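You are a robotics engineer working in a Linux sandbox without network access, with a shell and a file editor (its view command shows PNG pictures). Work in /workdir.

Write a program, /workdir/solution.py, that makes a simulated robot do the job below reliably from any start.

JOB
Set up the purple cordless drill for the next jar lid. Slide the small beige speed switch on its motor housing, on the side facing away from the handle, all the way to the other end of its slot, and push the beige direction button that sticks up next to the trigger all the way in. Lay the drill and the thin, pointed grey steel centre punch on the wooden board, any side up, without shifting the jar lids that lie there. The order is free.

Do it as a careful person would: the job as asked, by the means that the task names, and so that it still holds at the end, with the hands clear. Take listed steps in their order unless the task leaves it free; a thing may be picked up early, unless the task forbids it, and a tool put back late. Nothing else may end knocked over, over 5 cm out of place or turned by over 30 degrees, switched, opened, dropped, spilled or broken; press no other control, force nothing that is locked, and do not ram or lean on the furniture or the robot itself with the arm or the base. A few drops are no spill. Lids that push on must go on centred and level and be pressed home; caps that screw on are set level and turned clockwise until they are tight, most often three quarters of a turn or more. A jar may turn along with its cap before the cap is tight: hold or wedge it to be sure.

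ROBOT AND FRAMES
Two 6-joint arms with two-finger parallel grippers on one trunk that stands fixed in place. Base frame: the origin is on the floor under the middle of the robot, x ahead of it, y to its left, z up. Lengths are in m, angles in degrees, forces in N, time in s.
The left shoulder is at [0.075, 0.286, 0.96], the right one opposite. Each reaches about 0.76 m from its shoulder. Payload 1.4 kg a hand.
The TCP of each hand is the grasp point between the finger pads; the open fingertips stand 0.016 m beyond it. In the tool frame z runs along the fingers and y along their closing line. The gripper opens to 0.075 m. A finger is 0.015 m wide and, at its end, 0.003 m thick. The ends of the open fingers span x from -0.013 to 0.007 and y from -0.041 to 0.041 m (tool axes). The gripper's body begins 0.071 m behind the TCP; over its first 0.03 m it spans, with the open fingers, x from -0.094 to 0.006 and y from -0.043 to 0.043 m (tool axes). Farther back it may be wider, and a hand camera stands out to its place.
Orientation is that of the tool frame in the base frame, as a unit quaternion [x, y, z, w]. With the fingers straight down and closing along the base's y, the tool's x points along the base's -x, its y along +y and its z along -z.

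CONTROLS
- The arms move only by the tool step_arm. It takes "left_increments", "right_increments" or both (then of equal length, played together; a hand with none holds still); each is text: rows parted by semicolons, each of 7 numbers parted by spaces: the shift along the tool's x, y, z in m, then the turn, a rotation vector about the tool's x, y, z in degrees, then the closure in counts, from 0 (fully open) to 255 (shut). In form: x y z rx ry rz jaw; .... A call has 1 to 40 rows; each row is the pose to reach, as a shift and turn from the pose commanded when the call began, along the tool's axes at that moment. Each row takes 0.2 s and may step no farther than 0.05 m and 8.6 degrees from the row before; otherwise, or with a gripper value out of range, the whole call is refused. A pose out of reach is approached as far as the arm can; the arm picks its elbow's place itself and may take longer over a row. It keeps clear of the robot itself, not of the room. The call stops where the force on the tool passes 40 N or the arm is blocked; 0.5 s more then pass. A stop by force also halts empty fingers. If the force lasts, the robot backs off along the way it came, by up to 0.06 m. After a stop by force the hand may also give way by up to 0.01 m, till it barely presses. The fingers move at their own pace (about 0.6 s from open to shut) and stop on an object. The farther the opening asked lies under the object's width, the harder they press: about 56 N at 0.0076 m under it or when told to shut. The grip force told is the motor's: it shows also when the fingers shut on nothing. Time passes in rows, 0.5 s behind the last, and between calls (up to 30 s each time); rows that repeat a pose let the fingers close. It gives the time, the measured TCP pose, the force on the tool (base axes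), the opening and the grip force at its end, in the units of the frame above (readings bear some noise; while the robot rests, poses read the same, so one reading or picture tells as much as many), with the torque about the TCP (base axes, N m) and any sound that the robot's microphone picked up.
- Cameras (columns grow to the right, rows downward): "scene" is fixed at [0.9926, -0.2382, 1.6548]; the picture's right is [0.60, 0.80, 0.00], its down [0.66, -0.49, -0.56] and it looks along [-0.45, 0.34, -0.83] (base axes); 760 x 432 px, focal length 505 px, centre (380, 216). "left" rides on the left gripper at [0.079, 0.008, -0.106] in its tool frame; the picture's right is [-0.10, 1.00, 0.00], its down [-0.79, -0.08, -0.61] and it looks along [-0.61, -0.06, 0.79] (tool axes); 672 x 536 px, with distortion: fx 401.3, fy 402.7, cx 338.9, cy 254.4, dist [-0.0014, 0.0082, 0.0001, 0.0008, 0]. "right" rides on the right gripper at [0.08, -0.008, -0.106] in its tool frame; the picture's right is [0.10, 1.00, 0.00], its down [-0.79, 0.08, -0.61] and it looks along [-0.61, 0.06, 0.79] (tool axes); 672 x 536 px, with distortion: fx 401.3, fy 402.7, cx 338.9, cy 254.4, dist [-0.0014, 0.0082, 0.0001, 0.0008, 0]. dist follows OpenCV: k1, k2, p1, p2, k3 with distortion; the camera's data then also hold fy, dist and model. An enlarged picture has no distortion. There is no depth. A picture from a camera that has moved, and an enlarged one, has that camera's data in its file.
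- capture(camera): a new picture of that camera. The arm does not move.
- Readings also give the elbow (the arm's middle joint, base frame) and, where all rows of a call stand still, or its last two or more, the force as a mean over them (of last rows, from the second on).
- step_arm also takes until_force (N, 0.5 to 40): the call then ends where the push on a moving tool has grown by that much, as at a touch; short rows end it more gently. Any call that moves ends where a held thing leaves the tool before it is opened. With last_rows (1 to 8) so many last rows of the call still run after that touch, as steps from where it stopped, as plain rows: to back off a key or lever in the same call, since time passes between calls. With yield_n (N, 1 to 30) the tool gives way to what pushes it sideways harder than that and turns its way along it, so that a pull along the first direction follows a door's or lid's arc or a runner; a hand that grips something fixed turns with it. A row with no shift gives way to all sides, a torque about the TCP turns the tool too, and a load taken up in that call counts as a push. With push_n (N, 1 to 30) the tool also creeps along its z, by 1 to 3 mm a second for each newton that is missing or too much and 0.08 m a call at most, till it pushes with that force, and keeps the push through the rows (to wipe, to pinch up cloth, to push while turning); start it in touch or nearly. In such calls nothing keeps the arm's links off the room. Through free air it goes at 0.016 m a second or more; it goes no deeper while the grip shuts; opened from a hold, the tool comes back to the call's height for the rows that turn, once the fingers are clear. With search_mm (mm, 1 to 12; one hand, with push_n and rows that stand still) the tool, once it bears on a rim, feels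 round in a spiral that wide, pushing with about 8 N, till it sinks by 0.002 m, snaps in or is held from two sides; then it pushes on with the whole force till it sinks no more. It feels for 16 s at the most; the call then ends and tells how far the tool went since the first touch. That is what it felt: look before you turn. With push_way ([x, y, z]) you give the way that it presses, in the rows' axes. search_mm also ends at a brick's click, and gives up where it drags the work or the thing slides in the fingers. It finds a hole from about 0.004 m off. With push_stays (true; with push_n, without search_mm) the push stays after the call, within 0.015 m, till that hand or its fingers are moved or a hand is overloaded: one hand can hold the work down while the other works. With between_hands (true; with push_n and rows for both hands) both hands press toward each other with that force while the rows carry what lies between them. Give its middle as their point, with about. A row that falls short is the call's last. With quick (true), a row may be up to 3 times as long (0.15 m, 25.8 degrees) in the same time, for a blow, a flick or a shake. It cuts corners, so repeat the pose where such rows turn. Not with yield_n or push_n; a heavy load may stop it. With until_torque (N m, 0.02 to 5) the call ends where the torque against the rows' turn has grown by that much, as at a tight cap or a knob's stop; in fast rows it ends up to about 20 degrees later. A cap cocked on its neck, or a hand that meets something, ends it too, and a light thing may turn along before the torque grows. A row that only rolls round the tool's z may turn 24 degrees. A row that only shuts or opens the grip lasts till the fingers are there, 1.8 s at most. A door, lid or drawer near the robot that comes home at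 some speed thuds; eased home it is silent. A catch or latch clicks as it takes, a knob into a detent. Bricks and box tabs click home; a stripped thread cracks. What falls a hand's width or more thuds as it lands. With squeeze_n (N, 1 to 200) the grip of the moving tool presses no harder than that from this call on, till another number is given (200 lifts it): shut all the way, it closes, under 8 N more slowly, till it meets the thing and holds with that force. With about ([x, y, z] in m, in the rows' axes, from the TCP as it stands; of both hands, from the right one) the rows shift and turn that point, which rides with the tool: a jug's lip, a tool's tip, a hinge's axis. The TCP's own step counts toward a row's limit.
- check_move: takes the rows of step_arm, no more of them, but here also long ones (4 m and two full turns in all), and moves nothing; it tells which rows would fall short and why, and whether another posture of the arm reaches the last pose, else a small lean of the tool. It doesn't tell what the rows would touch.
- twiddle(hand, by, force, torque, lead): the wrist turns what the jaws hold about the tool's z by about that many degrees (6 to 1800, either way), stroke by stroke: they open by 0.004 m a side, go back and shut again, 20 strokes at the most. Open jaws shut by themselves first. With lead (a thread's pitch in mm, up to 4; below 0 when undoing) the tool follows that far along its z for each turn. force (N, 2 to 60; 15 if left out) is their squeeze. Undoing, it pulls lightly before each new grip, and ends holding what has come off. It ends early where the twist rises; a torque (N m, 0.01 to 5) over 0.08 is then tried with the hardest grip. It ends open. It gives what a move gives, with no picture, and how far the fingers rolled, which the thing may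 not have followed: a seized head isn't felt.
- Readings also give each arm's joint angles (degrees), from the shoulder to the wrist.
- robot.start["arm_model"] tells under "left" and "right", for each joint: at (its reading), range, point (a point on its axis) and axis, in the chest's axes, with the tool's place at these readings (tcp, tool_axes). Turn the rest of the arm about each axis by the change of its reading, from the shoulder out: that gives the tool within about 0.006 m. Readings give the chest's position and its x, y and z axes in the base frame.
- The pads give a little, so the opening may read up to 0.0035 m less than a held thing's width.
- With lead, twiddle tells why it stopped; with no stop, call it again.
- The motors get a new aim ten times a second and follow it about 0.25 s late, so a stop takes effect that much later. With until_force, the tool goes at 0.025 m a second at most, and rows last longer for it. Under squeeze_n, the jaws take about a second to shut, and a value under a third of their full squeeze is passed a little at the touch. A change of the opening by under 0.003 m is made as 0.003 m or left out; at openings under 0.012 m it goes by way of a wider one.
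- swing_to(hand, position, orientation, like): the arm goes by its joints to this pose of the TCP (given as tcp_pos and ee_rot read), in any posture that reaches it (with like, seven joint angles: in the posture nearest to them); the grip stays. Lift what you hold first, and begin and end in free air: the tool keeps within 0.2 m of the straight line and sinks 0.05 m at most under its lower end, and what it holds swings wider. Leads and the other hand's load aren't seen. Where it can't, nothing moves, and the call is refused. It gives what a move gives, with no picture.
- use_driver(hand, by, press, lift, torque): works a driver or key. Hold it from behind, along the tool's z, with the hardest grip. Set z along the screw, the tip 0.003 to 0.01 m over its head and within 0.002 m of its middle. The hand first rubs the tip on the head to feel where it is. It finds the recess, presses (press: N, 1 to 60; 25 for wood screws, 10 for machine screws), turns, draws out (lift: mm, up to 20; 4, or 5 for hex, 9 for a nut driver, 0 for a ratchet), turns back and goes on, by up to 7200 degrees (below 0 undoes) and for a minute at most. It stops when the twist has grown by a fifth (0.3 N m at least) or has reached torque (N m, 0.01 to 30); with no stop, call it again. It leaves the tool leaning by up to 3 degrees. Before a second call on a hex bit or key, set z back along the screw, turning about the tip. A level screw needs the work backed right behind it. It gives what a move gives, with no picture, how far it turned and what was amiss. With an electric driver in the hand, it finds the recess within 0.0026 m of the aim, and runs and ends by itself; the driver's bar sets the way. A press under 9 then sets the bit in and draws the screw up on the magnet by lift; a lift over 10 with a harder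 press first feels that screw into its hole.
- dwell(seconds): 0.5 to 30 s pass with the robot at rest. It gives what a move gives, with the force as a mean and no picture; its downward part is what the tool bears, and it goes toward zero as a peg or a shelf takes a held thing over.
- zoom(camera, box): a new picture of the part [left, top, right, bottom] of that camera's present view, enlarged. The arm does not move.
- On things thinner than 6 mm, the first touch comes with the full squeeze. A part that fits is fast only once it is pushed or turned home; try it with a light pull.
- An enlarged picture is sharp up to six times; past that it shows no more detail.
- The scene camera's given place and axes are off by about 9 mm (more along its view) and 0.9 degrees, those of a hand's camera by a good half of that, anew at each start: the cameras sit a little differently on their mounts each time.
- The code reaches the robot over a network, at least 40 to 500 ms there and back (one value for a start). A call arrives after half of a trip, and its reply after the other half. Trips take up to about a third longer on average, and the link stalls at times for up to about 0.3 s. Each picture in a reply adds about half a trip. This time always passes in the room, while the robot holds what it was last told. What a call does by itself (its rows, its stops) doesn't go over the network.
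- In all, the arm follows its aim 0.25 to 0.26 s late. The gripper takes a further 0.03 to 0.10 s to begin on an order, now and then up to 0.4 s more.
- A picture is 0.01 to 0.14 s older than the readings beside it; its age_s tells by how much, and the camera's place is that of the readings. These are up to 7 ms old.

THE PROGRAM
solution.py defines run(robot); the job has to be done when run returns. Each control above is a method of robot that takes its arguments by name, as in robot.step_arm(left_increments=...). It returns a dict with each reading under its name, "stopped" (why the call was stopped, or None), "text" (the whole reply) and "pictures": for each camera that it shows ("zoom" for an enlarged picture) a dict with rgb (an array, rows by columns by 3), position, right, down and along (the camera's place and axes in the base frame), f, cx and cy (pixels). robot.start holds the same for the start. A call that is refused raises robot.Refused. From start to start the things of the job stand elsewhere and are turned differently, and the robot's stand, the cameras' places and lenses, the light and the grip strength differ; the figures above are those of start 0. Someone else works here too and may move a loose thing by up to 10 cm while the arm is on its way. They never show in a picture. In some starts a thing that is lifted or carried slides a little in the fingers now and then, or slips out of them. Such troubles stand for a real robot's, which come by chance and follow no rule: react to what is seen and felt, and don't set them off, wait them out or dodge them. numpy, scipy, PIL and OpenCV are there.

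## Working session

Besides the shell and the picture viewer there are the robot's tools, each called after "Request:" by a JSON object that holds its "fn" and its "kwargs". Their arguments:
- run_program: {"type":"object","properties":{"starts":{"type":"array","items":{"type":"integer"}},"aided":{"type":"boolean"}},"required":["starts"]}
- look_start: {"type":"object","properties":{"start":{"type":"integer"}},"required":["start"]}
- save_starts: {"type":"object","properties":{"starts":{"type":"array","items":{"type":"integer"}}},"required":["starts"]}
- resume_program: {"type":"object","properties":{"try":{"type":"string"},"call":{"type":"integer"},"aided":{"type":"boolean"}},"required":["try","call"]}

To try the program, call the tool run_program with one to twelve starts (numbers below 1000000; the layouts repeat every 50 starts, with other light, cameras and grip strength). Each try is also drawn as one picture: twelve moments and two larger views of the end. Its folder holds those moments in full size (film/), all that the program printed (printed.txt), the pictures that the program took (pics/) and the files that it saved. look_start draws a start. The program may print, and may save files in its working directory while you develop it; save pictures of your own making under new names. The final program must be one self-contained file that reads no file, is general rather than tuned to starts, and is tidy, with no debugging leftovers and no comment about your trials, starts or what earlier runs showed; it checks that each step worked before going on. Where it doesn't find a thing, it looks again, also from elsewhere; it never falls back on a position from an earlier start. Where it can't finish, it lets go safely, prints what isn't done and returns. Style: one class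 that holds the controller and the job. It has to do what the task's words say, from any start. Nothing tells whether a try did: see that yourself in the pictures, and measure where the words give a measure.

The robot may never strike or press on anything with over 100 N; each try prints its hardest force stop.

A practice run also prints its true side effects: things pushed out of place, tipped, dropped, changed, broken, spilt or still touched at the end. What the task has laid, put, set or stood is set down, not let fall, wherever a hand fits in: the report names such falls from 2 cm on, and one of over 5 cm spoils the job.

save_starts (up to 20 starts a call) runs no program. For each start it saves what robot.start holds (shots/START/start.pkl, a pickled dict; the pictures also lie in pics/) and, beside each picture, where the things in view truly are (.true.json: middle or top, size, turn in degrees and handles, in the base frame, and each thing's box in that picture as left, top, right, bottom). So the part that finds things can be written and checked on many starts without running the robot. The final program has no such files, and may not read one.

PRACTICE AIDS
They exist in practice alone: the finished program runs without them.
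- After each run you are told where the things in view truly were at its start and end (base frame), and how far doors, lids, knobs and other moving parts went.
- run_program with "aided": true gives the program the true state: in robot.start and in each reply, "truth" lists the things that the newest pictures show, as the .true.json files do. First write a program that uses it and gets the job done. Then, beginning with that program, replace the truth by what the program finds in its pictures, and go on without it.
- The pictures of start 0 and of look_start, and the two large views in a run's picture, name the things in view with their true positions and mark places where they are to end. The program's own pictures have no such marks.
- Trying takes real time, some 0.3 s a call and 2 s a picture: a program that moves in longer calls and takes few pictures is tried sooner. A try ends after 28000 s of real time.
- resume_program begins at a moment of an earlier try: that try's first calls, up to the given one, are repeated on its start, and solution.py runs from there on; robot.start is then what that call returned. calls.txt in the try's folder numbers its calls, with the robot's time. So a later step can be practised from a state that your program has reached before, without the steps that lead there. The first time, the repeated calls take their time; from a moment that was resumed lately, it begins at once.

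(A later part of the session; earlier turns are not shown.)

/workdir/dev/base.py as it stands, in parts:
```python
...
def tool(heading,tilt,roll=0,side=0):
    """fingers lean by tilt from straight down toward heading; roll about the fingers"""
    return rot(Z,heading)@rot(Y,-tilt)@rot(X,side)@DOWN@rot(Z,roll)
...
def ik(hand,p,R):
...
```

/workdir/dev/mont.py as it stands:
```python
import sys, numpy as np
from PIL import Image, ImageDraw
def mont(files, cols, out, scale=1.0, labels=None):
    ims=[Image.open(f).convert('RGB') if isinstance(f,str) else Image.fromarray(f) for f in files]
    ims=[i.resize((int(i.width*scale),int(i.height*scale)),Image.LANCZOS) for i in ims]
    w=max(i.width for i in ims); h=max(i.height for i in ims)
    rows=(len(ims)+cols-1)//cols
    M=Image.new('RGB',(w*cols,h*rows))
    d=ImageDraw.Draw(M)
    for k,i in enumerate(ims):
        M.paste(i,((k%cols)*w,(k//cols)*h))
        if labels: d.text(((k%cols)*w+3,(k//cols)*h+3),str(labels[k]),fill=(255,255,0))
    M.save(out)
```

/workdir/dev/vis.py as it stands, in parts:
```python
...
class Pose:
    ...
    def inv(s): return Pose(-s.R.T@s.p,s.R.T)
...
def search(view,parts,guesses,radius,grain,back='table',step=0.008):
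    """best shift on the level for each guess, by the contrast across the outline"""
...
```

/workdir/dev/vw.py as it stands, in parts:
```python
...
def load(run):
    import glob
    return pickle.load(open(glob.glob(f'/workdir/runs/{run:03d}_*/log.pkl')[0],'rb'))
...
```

```bash
cd /workdir/dev; cat > t8.py <<'E'
from base import *
import re,collections
D=pickle.load(open('/workdir/runs/017_start0/probe.pkl','rb'))
print(collections.Counter((k,re.sub(r'[-\d.]+','#',t.split('(',1)[-1])[:70]) for k,_,_,t in D).most_common(20))
def rows(t,hand):
    m=re.search(hand+r' hand would fall short: row ([\d, ]+)',t)
    return [int(x) for x in m.group(1).split(',')] if m else []
S=[]
for k,path,j,t in D:
    if k!='plat': continue
    r=rows(t,'left')
    if not r: S.append((path[-1],j,False)); continue
    f=r[0]
    m=re.search(r'short by ([\d.]+) m',t)
    if f<4 or 'body' not in t: continue
    p,R=path[f-2]; p=p+[float(m.group(1)),0,0]
    S.append(((p,R),j,True))
print(len(S))
for (p,R),j,b in sorted(S,key=lambda s:s[0][0][2])[:200:2]:
    cam=p+R@[.085,0,-.115]; cyl=p+R@[-.044,0,-.12]; w=p+R@[-.044,0,-.166]
    rail=min((p+R@np.array([x,y,-.075]) for x in (-.094,.006) for y in (-.045,.045)),key=lambda v:v[0])
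    print(b,j,np.round(p,3),'cam',np.round(cam[::2],3),'rail',np.round(rail[::2],3),'cyl',np.round(cyl[::2],3))
E
python3 t8.py
```

```text
[(('plat', "row #: the arm would meet the robot's body; short by # m and # degrees"), 127), (('arm', 'row #: the arm would meet the other arm; short by # m and # degrees; a'), 114), (('arm', "row #: the arm would meet the robot's body; short by # m and # degrees"), 73), (('arm', 'row #: the arm would meet the other arm; short by # m and # degrees; n'), 44), (('plat', 'every row is in reach'), 18), (('arm', 'every row is in reach'), 15), (('plat', 'row #: joint # at its end (# is at the shoulder); short by # m and # d'), 5), (('arm', "row #: the arm can't take that pose from this posture; short by # m an"), 2), (('arm', 'row #: joint # at its end (# is at the shoulder); short by # m and # d'), 1), (('arm', 'row #: the arm is stretched; short by # m and # degrees; no clear post'), 1)]
145
True 0 [0.21  0.144 0.765] cam [0.24  0.897] rail [0.193 0.847] cyl [0.257 0.857]
True 0 [0.19  0.254 0.765] cam [0.196 0.902] rail [0.199 0.843] cyl [0.28  0.846]
True 0 [0.315 0.016 0.765] cam [0.184 0.781] rail [0.243 0.81 ] cyl [0.26  0.879]
True 255 [ 0.27  -0.025  0.765] cam [0.33  0.838] rail [0.185 0.861] cyl [0.255 0.891]
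True 255 [0.233 0.16  0.765] cam [0.307 0.836] rail [0.19  0.878] cyl [0.264 0.889]
True 255 [0.314 0.114 0.765] cam [0.189 0.818] rail [0.267 0.837] cyl [0.299 0.885]
True 0 [0.271 0.227 0.765] cam [0.182 0.848] rail [0.238 0.846] cyl [0.297 0.886]
True 255 [0.235 0.138 0.765] cam [0.215 0.886] rail [0.186 0.837] cyl [0.236 0.881]
True 0 [0.22  0.06  0.765] cam [0.173 0.868] rail [0.192 0.848] cyl [0.264 0.885]
True 0 [0.244 0.303 0.765] cam [0.184 0.789] rail [0.18  0.816] cyl [0.224 0.882]
True 0 [0.291 0.21  0.765] cam [0.196 0.821] rail [0.218 0.814] cyl [0.252 0.887]
True 255 [0.227 0.113 0.765] cam [0.196 0.884] rail [0.186 0.84 ] cyl [0.248 0.883]
True 0 [0.231 0.333 0.765] cam [0.242 0.893] rail [0.187 0.825] cyl [0.237 0.875]
True 0 [0.197 0.167 0.765] cam [0.148 0.884] rail [0.181 0.848] cyl [0.255 0.878]
True 255 [0.298 0.323 0.765] cam [0.185 0.852] rail [0.268 0.824] cyl [0.307 0.889]
True 0 [0.326 0.072 0.765] cam [0.187 0.798] rail [0.265 0.804] cyl [0.278 0.88 ]
True 0 [ 0.32  -0.082  0.765] cam [0.194 0.816] rail [0.261 0.823] cyl [0.292 0.89 ]
True 255 [0.256 0.274 0.765] cam [0.315 0.868] rail [0.185 0.856] cyl [0.255 0.889]
True 255 [ 0.247 -0.077  0.765] cam [0.215 0.842] rail [0.185 0.823] cyl [0.221 0.89 ]
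True 0 [0.245 0.038 0.765] cam [0.32  0.865] rail [0.191 0.859] cyl [0.265 0.883]
True 255 [0.204 0.213 0.765] cam [0.183 0.893] rail [0.187 0.846] cyl [0.263 0.871]
True 255 [ 0.258 -0.032  0.765] cam [0.237 0.901] rail [0.173 0.784] cyl [0.21  0.854]
True 255 [ 0.185 -0.06   0.765] cam [0.114 0.882] rail [0.179 0.848] cyl [0.241 0.879]
True 255 [ 0.269 -0.071  0.765] cam [0.366 0.834] rail [0.181 0.846] cyl [0.252 0.884]
True 255 [0.246 0.011 0.765] cam [0.284 0.881] rail [0.19  0.844] cyl [0.252 0.883]
True 0 [ 0.315 -0.049  0.765] cam [0.189 0.828] rail [0.268 0.829] cyl [0.299 0.892]
True 0 [0.229 0.254 0.8  ] cam [0.237 0.903] rail [0.182 0.887] cyl [0.231 0.925]
True 255 [0.255 0.23  0.8  ] cam [0.167 0.87 ] rail [0.201 0.869] cyl [0.255 0.927]
True 0 [0.265 0.324 0.8  ] cam [0.309 0.936] rail [0.182 0.831] cyl [0.246 0.88 ]
True 0 [0.216 0.011 0.8  ] cam [0.275 0.853] rail [0.191 0.921] cyl [0.257 0.92 ]
True 255 [ 0.257 -0.04   0.8  ] cam [0.285 0.853] rail [0.174 0.897] cyl [0.233 0.921]
True 0 [ 0.21  -0.027  0.8  ] cam [0.177 0.937] rail [0.187 0.85 ] cyl [0.261 0.87 ]
True 0 [0.19 0.21 0.8 ] cam [0.122 0.915] rail [0.178 0.883] cyl [0.244 0.915]
True 0 [0.221 0.337 0.8  ] cam [0.228 0.821] rail [0.189 0.857] cyl [0.247 0.913]
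True 255 [0.274 0.05  0.8  ] cam [0.182 0.824] rail [0.199 0.844] cyl [0.229 0.916]
True 0 [0.188 0.157 0.8  ] cam [0.11  0.898] rail [0.172 0.886] cyl [0.234 0.913]
True 255 [0.25  0.158 0.8  ] cam [0.202 0.933] rail [0.18  0.847] cyl [0.209 0.875]
True 0 [ 0.197 -0.077  0.85 ] cam [0.079 0.898] rail [0.141 0.917] cyl [0.181 0.972]
True 0 [ 0.237 -0.043  0.85 ] cam [0.176 0.911] rail [0.164 0.895] cyl [0.191 0.969]
True 255 [0.188 0.213 0.85 ] cam [0.133 0.976] rail [0.191 0.933] cyl [0.257 0.957]
True 255 [0.199 0.146 0.85 ] cam [0.127 0.972] rail [0.168 0.916] cyl [0.235 0.963]
True 0 [0.286 0.243 0.85 ] cam [0.295 0.993] rail [0.178 0.862] cyl [0.227 0.925]
True 0 [0.199 0.193 0.85 ] cam [0.158 0.974] rail [0.19  0.933] cyl [0.265 0.958]
True 255 [0.225 0.201 0.85 ] cam [0.148 0.933] rail [0.156 0.903] cyl [0.194 0.971]
True 0 [0.216 0.229 0.85 ] cam [0.112 0.902] rail [0.153 0.911] cyl [0.197 0.975]
True 0 [0.224 0.124 0.85 ] cam [0.211 0.984] rail [0.172 0.918] cyl [0.212 0.951]
True 255 [0.213 0.255 0.85 ] cam [0.142 0.895] rail [0.151 0.909] cyl [0.199 0.973]
True 0 [0.288 0.244 0.85 ] cam [0.292 0.978] rail [0.171 0.881] cyl [0.214 0.949]
True 0 [ 0.217 -0.05   0.85 ] cam [0.14  0.893] rail [0.153 0.908] cyl [0.199 0.973]
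False 255 [ 0.1   -0.053  0.9  ] cam [0.157 0.92 ] rail [0.063 1.023] cyl [0.13  1.015]
True 0 [0.149 0.195 0.9  ] cam [0.015 0.947] rail [0.099 0.955] cyl [0.118 1.024]
True 0 [0.224 0.269 0.9  ] cam [0.261 1.038] rail [0.129 0.938] cyl [0.19  0.991]
True 255 [0.185 0.346 0.9  ] cam [0.198 0.991] rail [0.145 0.999] cyl [0.196 1.027]
True 0 [0.146 0.134 0.9  ] cam [0.129 1.041] rail [0.097 0.963] cyl [0.146 0.984]
False 0 [0.1   0.139 0.9  ] cam [0.131 0.914] rail [0.043 1.015] cyl [0.103 1.013]
True 0 [0.281 0.255 0.9  ] cam [0.146 0.934] rail [0.218 0.951] cyl [0.237 1.02 ]
True 255 [0.116 0.022 0.9  ] cam [0.129 1.039] rail [-0.003  0.925] cyl [0.043 0.991]
False 255 [0.1   0.111 0.9  ] cam [-0.02   0.974] rail [0.049 0.954] cyl [0.087 1.023]
True 0 [0.112 0.17  0.9  ] cam [0.042 1.022] rail [0.092 0.973] cyl [0.159 1.016]
False 255 [0.1   0.067 0.9  ] cam [0.01  1.003] rail [0.056 0.966] cyl [0.114 1.023]
True 0 [ 0.124 -0.033  0.9  ] cam [0.096 1.035] rail [0.017 0.902] cyl [0.047 0.977]
True 0 [ 0.105 -0.01   0.9  ] cam [-0.019  0.935] rail [0.033 0.946] cyl [0.059 1.019]
True 255 [0.163 0.193 0.9  ] cam [0.143 1.026] rail [0.124 0.976] cyl [0.187 1.013]
False 0 [0.1   0.163 0.9  ] cam [0.155 0.923] rail [0.065 1.023] cyl [0.131 1.016]
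False 255 [ 0.1   -0.075  0.9  ] cam [-0.004  0.995] rail [0.071 0.974] cyl [0.119 1.026]
False 0 [ 0.1  -0.03  0.95] cam [0.007 1.054] rail [0.084 1.032] cyl [0.135 1.071]
True 0 [0.184 0.305 0.95 ] cam [0.153 1.013] rail [0.128 1.012] cyl [0.174 1.077]
True 255 [0.135 0.219 0.95 ] cam [0.062 1.067] rail [0.126 1.032] cyl [0.188 1.066]
True 255 [ 0.132 -0.007  0.95 ] cam [-0.003  0.977] rail [0.069 1.007] cyl [0.089 1.067]
True 0 [0.17 0.26 0.95] cam [0.149 1.07 ] rail [0.126 1.025] cyl [0.184 1.067]
True 0 [0.171 0.336 0.95 ] cam [0.155 1.066] rail [0.125 1.025] cyl [0.178 1.07 ]
False 0 [ 0.1   -0.046  0.95 ] cam [0.114 1.041] rail [-0.004  1.016] cyl [0.047 1.066]
True 255 [0.169 0.301 0.95 ] cam [0.166 1.085] rail [0.137 1.027] cyl [0.201 1.05 ]
```

```bash
cd /workdir/dev; cat > t9.py <<'E'
from vw import *
ims=[];labs=[]
for s in (1,2,4,7,13,19,24,30,33,37,42,44):
    L=pickle.load(open(f'/workdir/runs/015_start{s}/log.pkl','rb'))
    z=[o['pictures']['scene'] for t,o in L if t=='scene'][0]
    ims.append(z['rgb']); labs.append(s)
mont(ims,3,'/workdir/view/scenes.png',0.85,labs)
E
python3 t9.py
```

```text
(no output)
```

View /workdir/view/scenes.png

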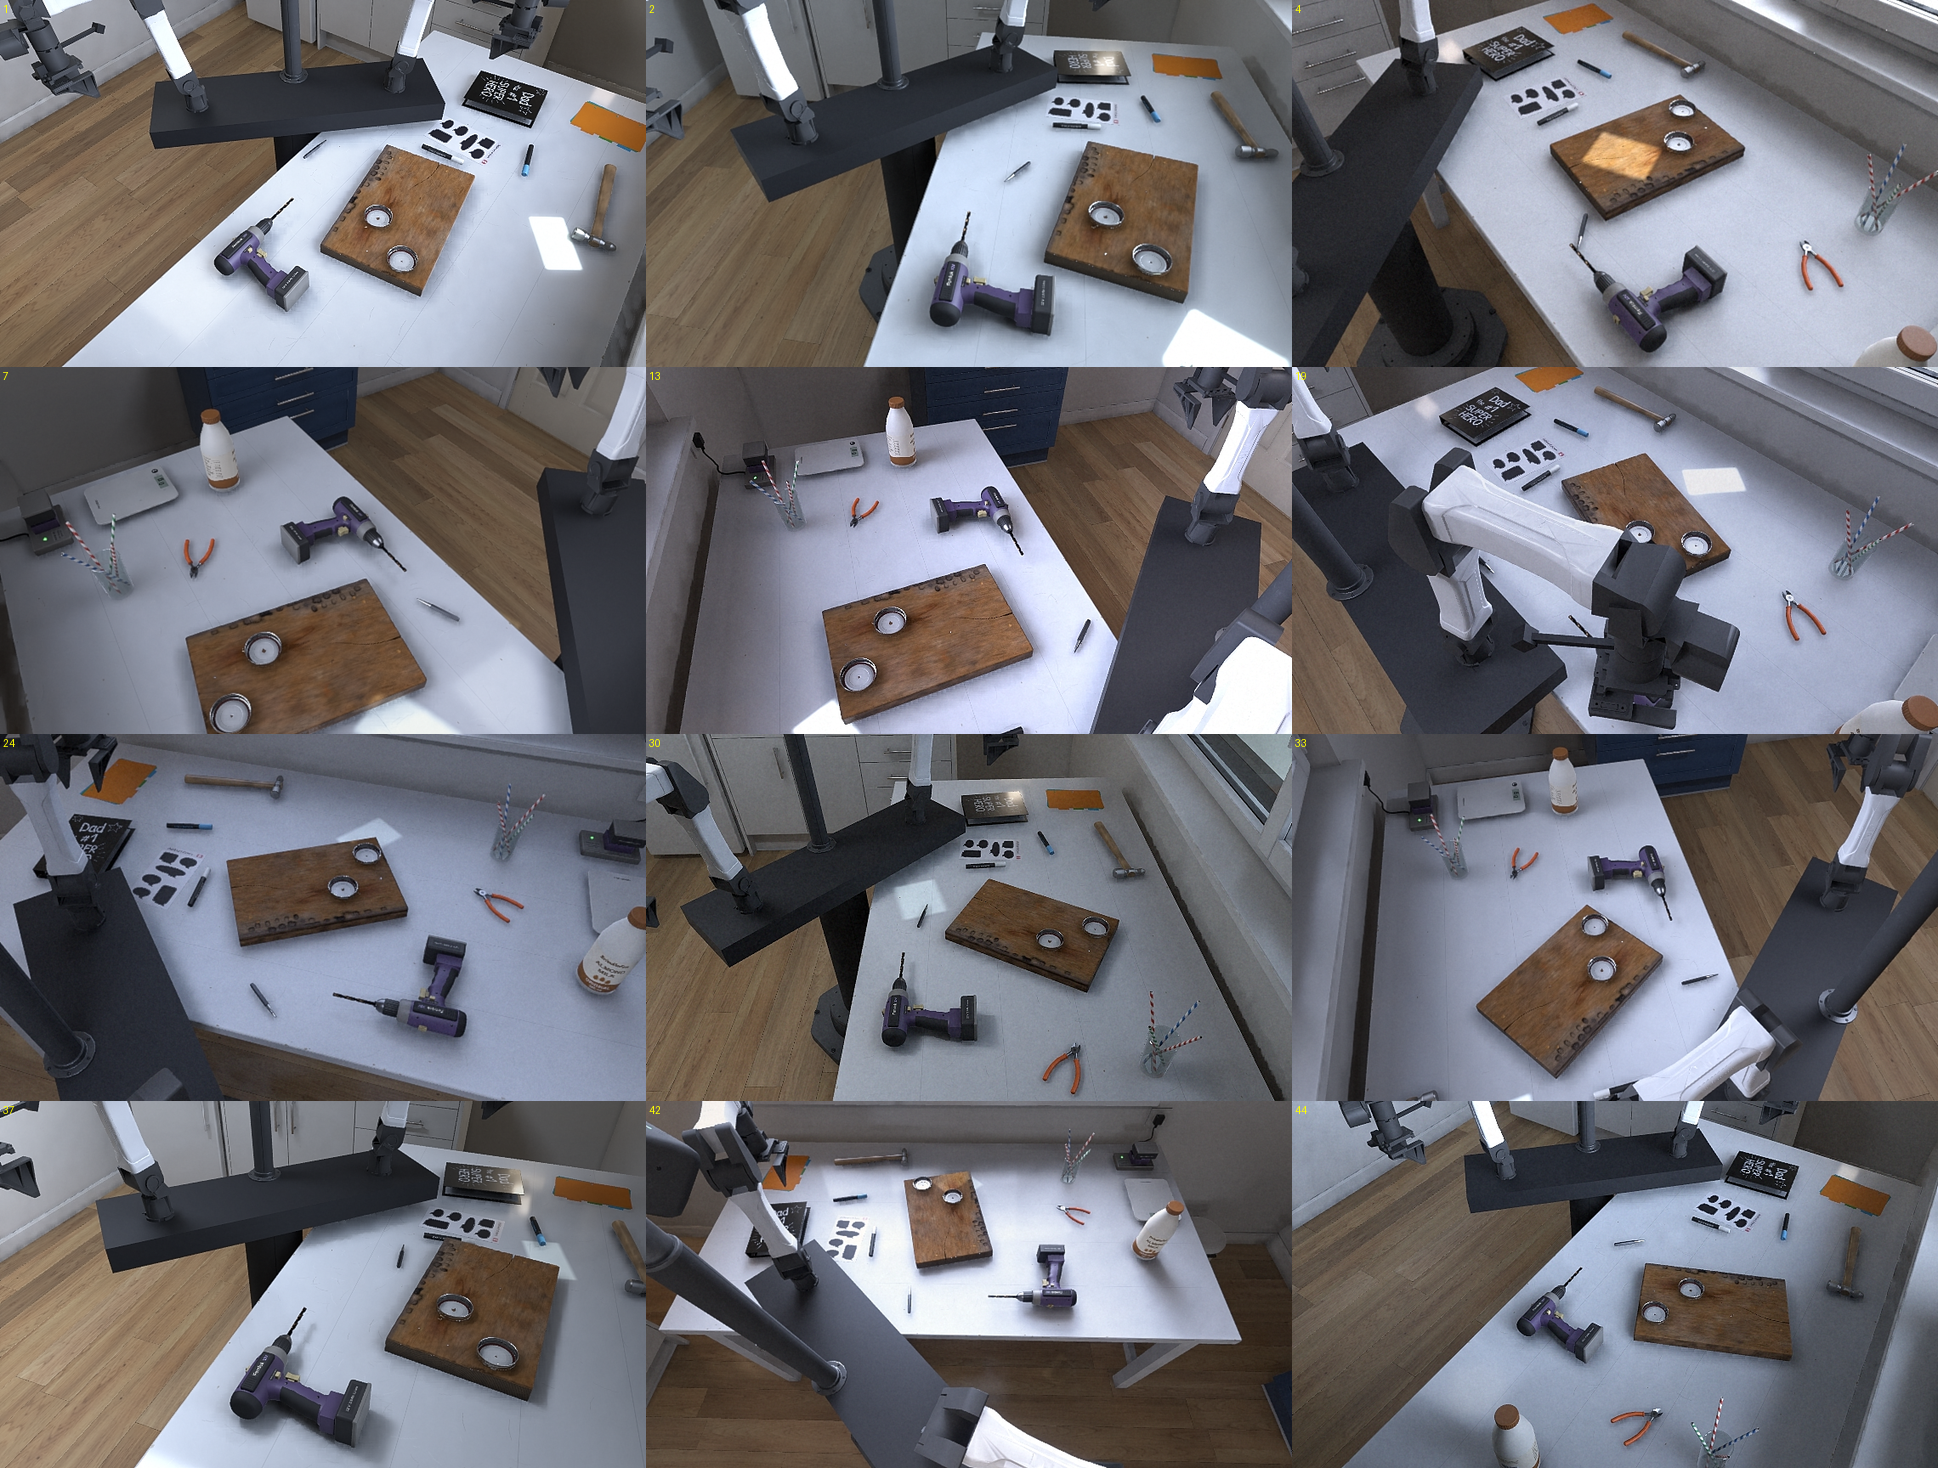

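```bash
mkdir -p /workdir/dev/src; cd /workdir/dev/src; cat > a_geometry.py <<'E'
"""Set a cordless drill's speed switch and direction button, and lay it and a centre punch on a board.

Poses are 4 x 4 arrays, and most functions also take whole stacks of them. Lengths are in m and
angles in degrees; only the shapes of things are written in mm.
"""
from types import SimpleNamespace

import cv2
import numpy as np
from scipy import ndimage
from scipy.spatial import ConvexHull
from scipy.spatial.transform import Rotation

# ---------------------------------------------------------------------------------------- geometry

X, Y, Z = 0, 1, 2
UP = np.array([0.0, 0.0, 1.0])
FINGERS_DOWN = np.diag([-1.0, 1.0, -1.0, 1.0])


def identity(shape=()):
    return np.broadcast_to(np.eye(4), shape + (4, 4)).copy()


def shift(x=0.0, y=0.0, z=0.0):
    offset = np.stack(np.broadcast_arrays(x, y, z), -1)
    pose = identity(offset.shape[:-1])
    pose[..., :3, 3] = offset
    return pose


def turn(axis, degrees):
    angle = np.radians(degrees)
    pose = identity(np.shape(angle))
    i, j = (axis + 1) % 3, (axis + 2) % 3
    pose[..., i, i] = pose[..., j, j] = np.cos(angle)
    pose[..., j, i], pose[..., i, j] = np.sin(angle), -np.sin(angle)
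    return pose


def make_pose(position, rotation):
    pose = shift(*position)
    pose[:3, :3] = rotation.as_matrix()
    return pose


def flat(x, y, z, yaw):
    return shift(x, y, z) @ turn(Z, yaw)


def pointing(heading, tilt, side=0.0):
    """The tool with its fingers leaning by tilt toward heading, and by side across it."""
    return turn(Z, heading) @ turn(X, side) @ turn(Y, -np.asarray(tilt)) @ FINGERS_DOWN


def inverse(pose):
    return np.linalg.inv(pose)


def spot(pose):
    return pose[..., :3, 3]


def yaw_of(pose):
    return np.degrees(np.arctan2(pose[..., 1, 0], pose[..., 0, 0]))


def spin_of(pose):
    """The pose's rotation vector, in radians."""
    return Rotation.from_matrix(pose[..., :3, :3]).as_rotvec()


def apply(pose, points):
    points = np.asarray(points, float)
    if points.ndim == 1:
        return pose[..., :3, :3] @ points + spot(pose)
    return points @ np.swapaxes(pose[..., :3, :3], -1, -2) + spot(pose)[..., None, :]


def length(vectors):
    return np.linalg.norm(vectors, axis=-1)


def unit(vectors):
    return vectors / np.maximum(length(vectors), 1e-12)[..., None]


def between(start, end, shares):
    """Poses on the straight way from start to end."""
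    shares = np.asarray(shares, float)[:, None]
    spin = Rotation.from_rotvec(shares * spin_of(inverse(start) @ end))
    poses = shift(*(spot(start) + shares * (spot(end) - spot(start))).T)
    poses[:, :3, :3] = start[:3, :3] @ spin.as_matrix()
    return poses


def combinations(*values):
    """Every combination of the given values, as one flat array for each."""
    return [grid.ravel() for grid in np.meshgrid(*values, indexing="ij")]


E
cat > b_arm.py <<'E'
# ------------------------------------------------------------------------------------------- robot

HANDS = ("left", "right")
OTHER = {"left": "right", "right": "left"}
OUTWARD = {"left": 1.0, "right": -1.0}
SHOULDER, UPPER_ARM, FOREARM, WRIST, FOREARM_CRANK = 0.02, 0.264, 0.2522, 0.074, 13.76
WRIST_TO_TCP = np.array([0.0439, 0.0, 0.1663])
JOINT_AXES = (Z, Y, Y, Y, X, Z)
JOINT_LOW = np.array([-145.0, -60.0, -10.0, -88.0, -88.0, -118.0])
JOINT_HIGH = np.array([145.0, 118.0, 161.0, 88.0, 88.0, 118.0])
JOINT_STIFFNESS = np.array([80.0, 80.0, 80.0, 10.0, 10.0, 10.0])  # N m / rad
FULL_OPENING = 0.075
PLATFORM = np.array([[-0.04, 0.16], [-0.42, 0.42], [0.81, 0.86]])


def arm_base(hand):
    return np.array([0.06, 0.3 * OUTWARD[hand], 0.96])


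def solve_joints(hand, tool):
    """Joint angles for tool poses, and how much farther the arm could still stretch."""
    x, y, z = np.moveaxis(apply(tool, -WRIST_TO_TCP) - arm_base(hand), -1, 0)
    heading = np.arctan2(y, x)
    axes = tool[..., :3, :3]
    ahead = np.cos(heading)[..., None] * axes[..., 0, :] + np.sin(heading)[..., None] * axes[..., 1, :]
    across = np.cos(heading)[..., None] * axes[..., 1, :] - np.sin(heading)[..., None] * axes[..., 0, :]
    pitch = np.arctan2(-axes[..., 2, 2], ahead[..., 2])
    yaw = -np.arcsin(np.clip(across[..., 2], -1, 1))
    roll = np.arctan2(across[..., 0], across[..., 1])
    out, up = np.hypot(x, y) - SHOULDER - WRIST * np.cos(pitch), z + WRIST * np.sin(pitch)
    span = np.hypot(out, up)
    elbow = np.arccos(np.clip((span**2 - UPPER_ARM**2 - FOREARM**2) / (2 * UPPER_ARM * FOREARM), -1, 1))
    shoulder = np.arctan2(out, up) - np.arctan2(FOREARM * np.sin(elbow), UPPER_ARM + FOREARM * np.cos(elbow))
    wrist = pitch + np.radians(90 - FOREARM_CRANK) - shoulder - elbow
    return np.degrees(np.stack([heading, shoulder, elbow, wrist, yaw, roll], -1)), UPPER_ARM + FOREARM - span


def joint_frames(hand, joints):
    """The frames of the six joints and, last, of the tool."""
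    links = (shift(*arm_base(hand)), shift(x=SHOULDER), shift(z=UPPER_ARM),
             shift(z=FOREARM) @ turn(Y, FOREARM_CRANK), shift(z=WRIST), identity())
    frames = [identity()]
    for link, axis, angle in zip(links, JOINT_AXES, np.moveaxis(joints, -1, 0)):
        frames.append(frames[-1] @ link @ turn(axis, angle))
    return frames[1:] + [frames[-1] @ shift(*WRIST_TO_TCP)]


def bent(hand, tool, force, point=None):
    """The pose to command so that the soft arm, resting at tool, exerts force at point."""
    joints = solve_joints(hand, tool)[0]
    frames = joint_frames(hand, joints)
    point = spot(tool) if point is None else point
    torques = [np.sum(np.cross(point - spot(frame), force) * frame[..., :3, axis], -1)
               for frame, axis in zip(frames, JOINT_AXES)]
    yielded = joints + np.degrees(np.stack(torques, -1) / JOINT_STIFFNESS)
    return tool @ inverse(frames[-1]) @ joint_frames(hand, yielded)[-1]


def hand_balls(opening):
    """Balls (x, y, z, radius) in the tool frame that cover the hand, the two fingertips first."""
    half = 500 * opening
    finger = [(0, 1 + half, 12, 4), (2, 3 + half, -12, 5), (-25, 3 + half, -12, 5), (-6, 9 + half, -40, 12),
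              (-44, 9 + half, -42, 12), (-4, 40, -74, 16), (-44, 40, -74, 16), (-84, 40, -74, 16)]
    balls = [(x, side * y, z, r) for x, y, z, r in finger for side in (-1, 1)]
    balls += [(-4, 0, -76, 14), (-84, 0, -76, 14), (-44, 0, -112, 35), (-44, 0, -166, 42),
              (15, 0, -125, 10), (50, 0, -125, 10), (85, 0, -115, 25)]
    return np.array(balls) / 1000


def moved_balls(pose, balls):
    centres = apply(pose, balls[:, :3])
    return np.concatenate([centres, np.broadcast_to(balls[:, 3:], centres.shape[:-1] + (1,))], -1)


def arm_balls(hand, tool, opening):
    """Balls in the base frame that cover the whole arm."""
    frames = joint_frames(hand, solve_joints(hand, tool)[0])
    links = ((1, np.linspace(0, UPPER_ARM, 6), 0.04), (2, np.linspace(0, FOREARM, 6), 0.05), (3, [0.035], 0.045))
    chain = [moved_balls(frames[k], np.array([(0, 0, z, radius) for z in along])) for k, along, radius in links]
    return np.concatenate(chain + [moved_balls(tool, hand_balls(opening))], -2)


def ball_gap(first, second):
    apart = length(first[..., :, None, :3] - second[..., None, :, :3])
    return (apart - first[..., :, None, 3] - second[..., None, :, 3]).min((-1, -2))


E
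cd ..; cat > t10.py <<'E'
import re,pickle
exec(open('src/a_geometry.py').read()+open('src/b_arm.py').read())
import base
np.set_printoptions(precision=3,suppress=True,linewidth=170)
D=pickle.load(open('/workdir/runs/017_start0/probe.pkl','rb'))
def P(p,R):
    T=shift(*p); T[:3,:3]=R; return T
T=P(*D[0][1][5]); q,s=solve_joints('left',T); print(q,s,base.ik('left',*D[0][1][5]),np.abs(joint_frames('left',q)[-1]-T).max())
def rows(t,hand):
    m=re.search(hand+r' hand would fall short: row ([\d, ]+)',t)
    return [int(x) for x in m.group(1).split(',')] if m else []
S=[]
for k,path,j,t in D:
    if k!='plat': continue
    r=rows(t,'left')
    if not r or r[0]<4 or 'body' not in t: continue
    p,R=path[r[0]-2]; S.append(P(p+[float(re.search(r'short by ([\d.]+) m',t).group(1)),0,0],R))
S=np.array(S); S=S[S[:,2,3]<0.86]
B=moved_balls(S,hand_balls(0.075))
d=length(np.maximum(np.maximum(PLATFORM[:,0]-B[...,:3],B[...,:3]-PLATFORM[:,1]),0))-B[...,3]
for k in np.unique(d.argmin(1)):
    m=d.argmin(1)==k; print(hand_balls(0.075)[k],np.sort(d.min(1)[m])*1000//1)
G=[]
for k,path,L,t in D:
    if k!='arm': continue
    r=rows(t,'right')
    if not r or r[0]<4 or 'other arm' not in t or 'left hand would' in t: continue
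    p,R=path[r[0]-2]; a=arm_balls('right',P(p,R),0.075); b=arm_balls('left',P(*L),0.075)
    dd=length(a[:,None,:3]-b[None,:,:3])-a[:,None,3]-b[None,:,3]; G.append((dd.min(),*np.unravel_index(dd.argmin(),dd.shape)))
G=np.array(G); print(np.sort(G[:,0]*1000).round()); print(G[G[:,0].argsort()][-15:])
E
python3 t10.py
```

```text
[-10.62   46.266  87.303  50.81   20.087 -86.817] 0.14261493248899343 [-10.62   46.266 101.063  50.81  -20.087 -86.817   0.374] 1.1102230246251565e-16
[ 0.    -0.038  0.012  0.004] [12. 12. 14.]
[0.    0.038 0.012 0.004] [11. 13.]
[ 0.002 -0.041 -0.012  0.005] [ 7.  8.  9. 14. 17. 23.]
[ 0.002  0.041 -0.012  0.005] [ 9.  9. 11. 12.]
[-0.006 -0.046 -0.04   0.012] [ 7.  9. 16.]
[-0.006  0.046 -0.04   0.012] [ 6.  7.  9. 10. 11. 11. 11. 13. 14. 14. 15.]
[-0.044 -0.046 -0.042  0.012] [ 6. 11. 11. 13. 15. 22. 22.]
[-0.044  0.046 -0.042  0.012] [10.]
[-0.004 -0.04  -0.074  0.016] [ 9. 10. 14. 15. 16. 16.]
[-0.084 -0.04  -0.074  0.016] [ 9. 12. 13. 14. 14. 15. 15. 15. 15. 17. 18. 18. 20. 20. 20. 21. 21. 22.]
[-0.084  0.04  -0.074  0.016] [14.]
[-0.044  0.    -0.166  0.042] [6.]
[ 0.085  0.    -0.115  0.025] [-14. -13. -12. -10. -10.  -8.  -8.  -5.  -4.  -4.  -4.  -3.  -3.  -3.  -2.  -1.   0.   2.   3.   3.   3.   3.   3.   5.   6.   7.   8.   8.   9.   9.  11.  12.  16.
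  17.]
[-43. -43. -40. -38. -38. -37. -35. -35. -34. -34. -33. -33. -31. -31. -31. -31. -31. -30. -29. -29. -29. -29. -28. -28. -27. -27. -26. -25. -25. -25. -25. -25. -25.
 -24. -24. -23. -23. -23. -23. -23. -22. -22. -22. -22. -22. -22. -21. -21. -21. -21. -20. -19. -19. -19. -18. -18. -18. -18. -17. -17. -17. -17. -17. -17. -16. -16.
 -16. -16. -16. -16. -16. -16. -16. -15. -15. -15. -15. -14. -14. -14. -13. -13. -13. -13. -13. -12. -12. -12. -12. -12. -12. -12. -12. -11. -11. -11. -11. -11.  -9.
  -9.  -9.  -8.  -8.  -8.  -7.  -7.  -7.  -6.  -5.  -5.  -5.  -5.  -4.  -3.  -3.  -3.  -2.  -2.  -2.   0.   0.   1.   1.   2.   3.   3.   3.   3.   4.   5.   6.   6.
   6.   9.  10.  10.  10.  12.  12.  15.  16.  17.  18.  18.  20.  20.  22.  23.  24.  25.  25.  31.  31.  33.  33.  37.  39.  40.]
[[ 0.018 26.    23.   ]
 [ 0.02  32.    27.   ]
 [ 0.02  27.    27.   ]
 [ 0.022 30.    23.   ]
 [ 0.023 22.    23.   ]
 [ 0.024 26.    23.   ]
 [ 0.025 22.    35.   ]
 [ 0.025 35.    35.   ]
 [ 0.031 27.    27.   ]
 [ 0.031 11.    11.   ]
 [ 0.033 24.    28.   ]
 [ 0.033 28.    32.   ]
 [ 0.037 32.    28.   ]
 [ 0.039 24.    23.   ]
 [ 0.04  11.    11.   ]]
```

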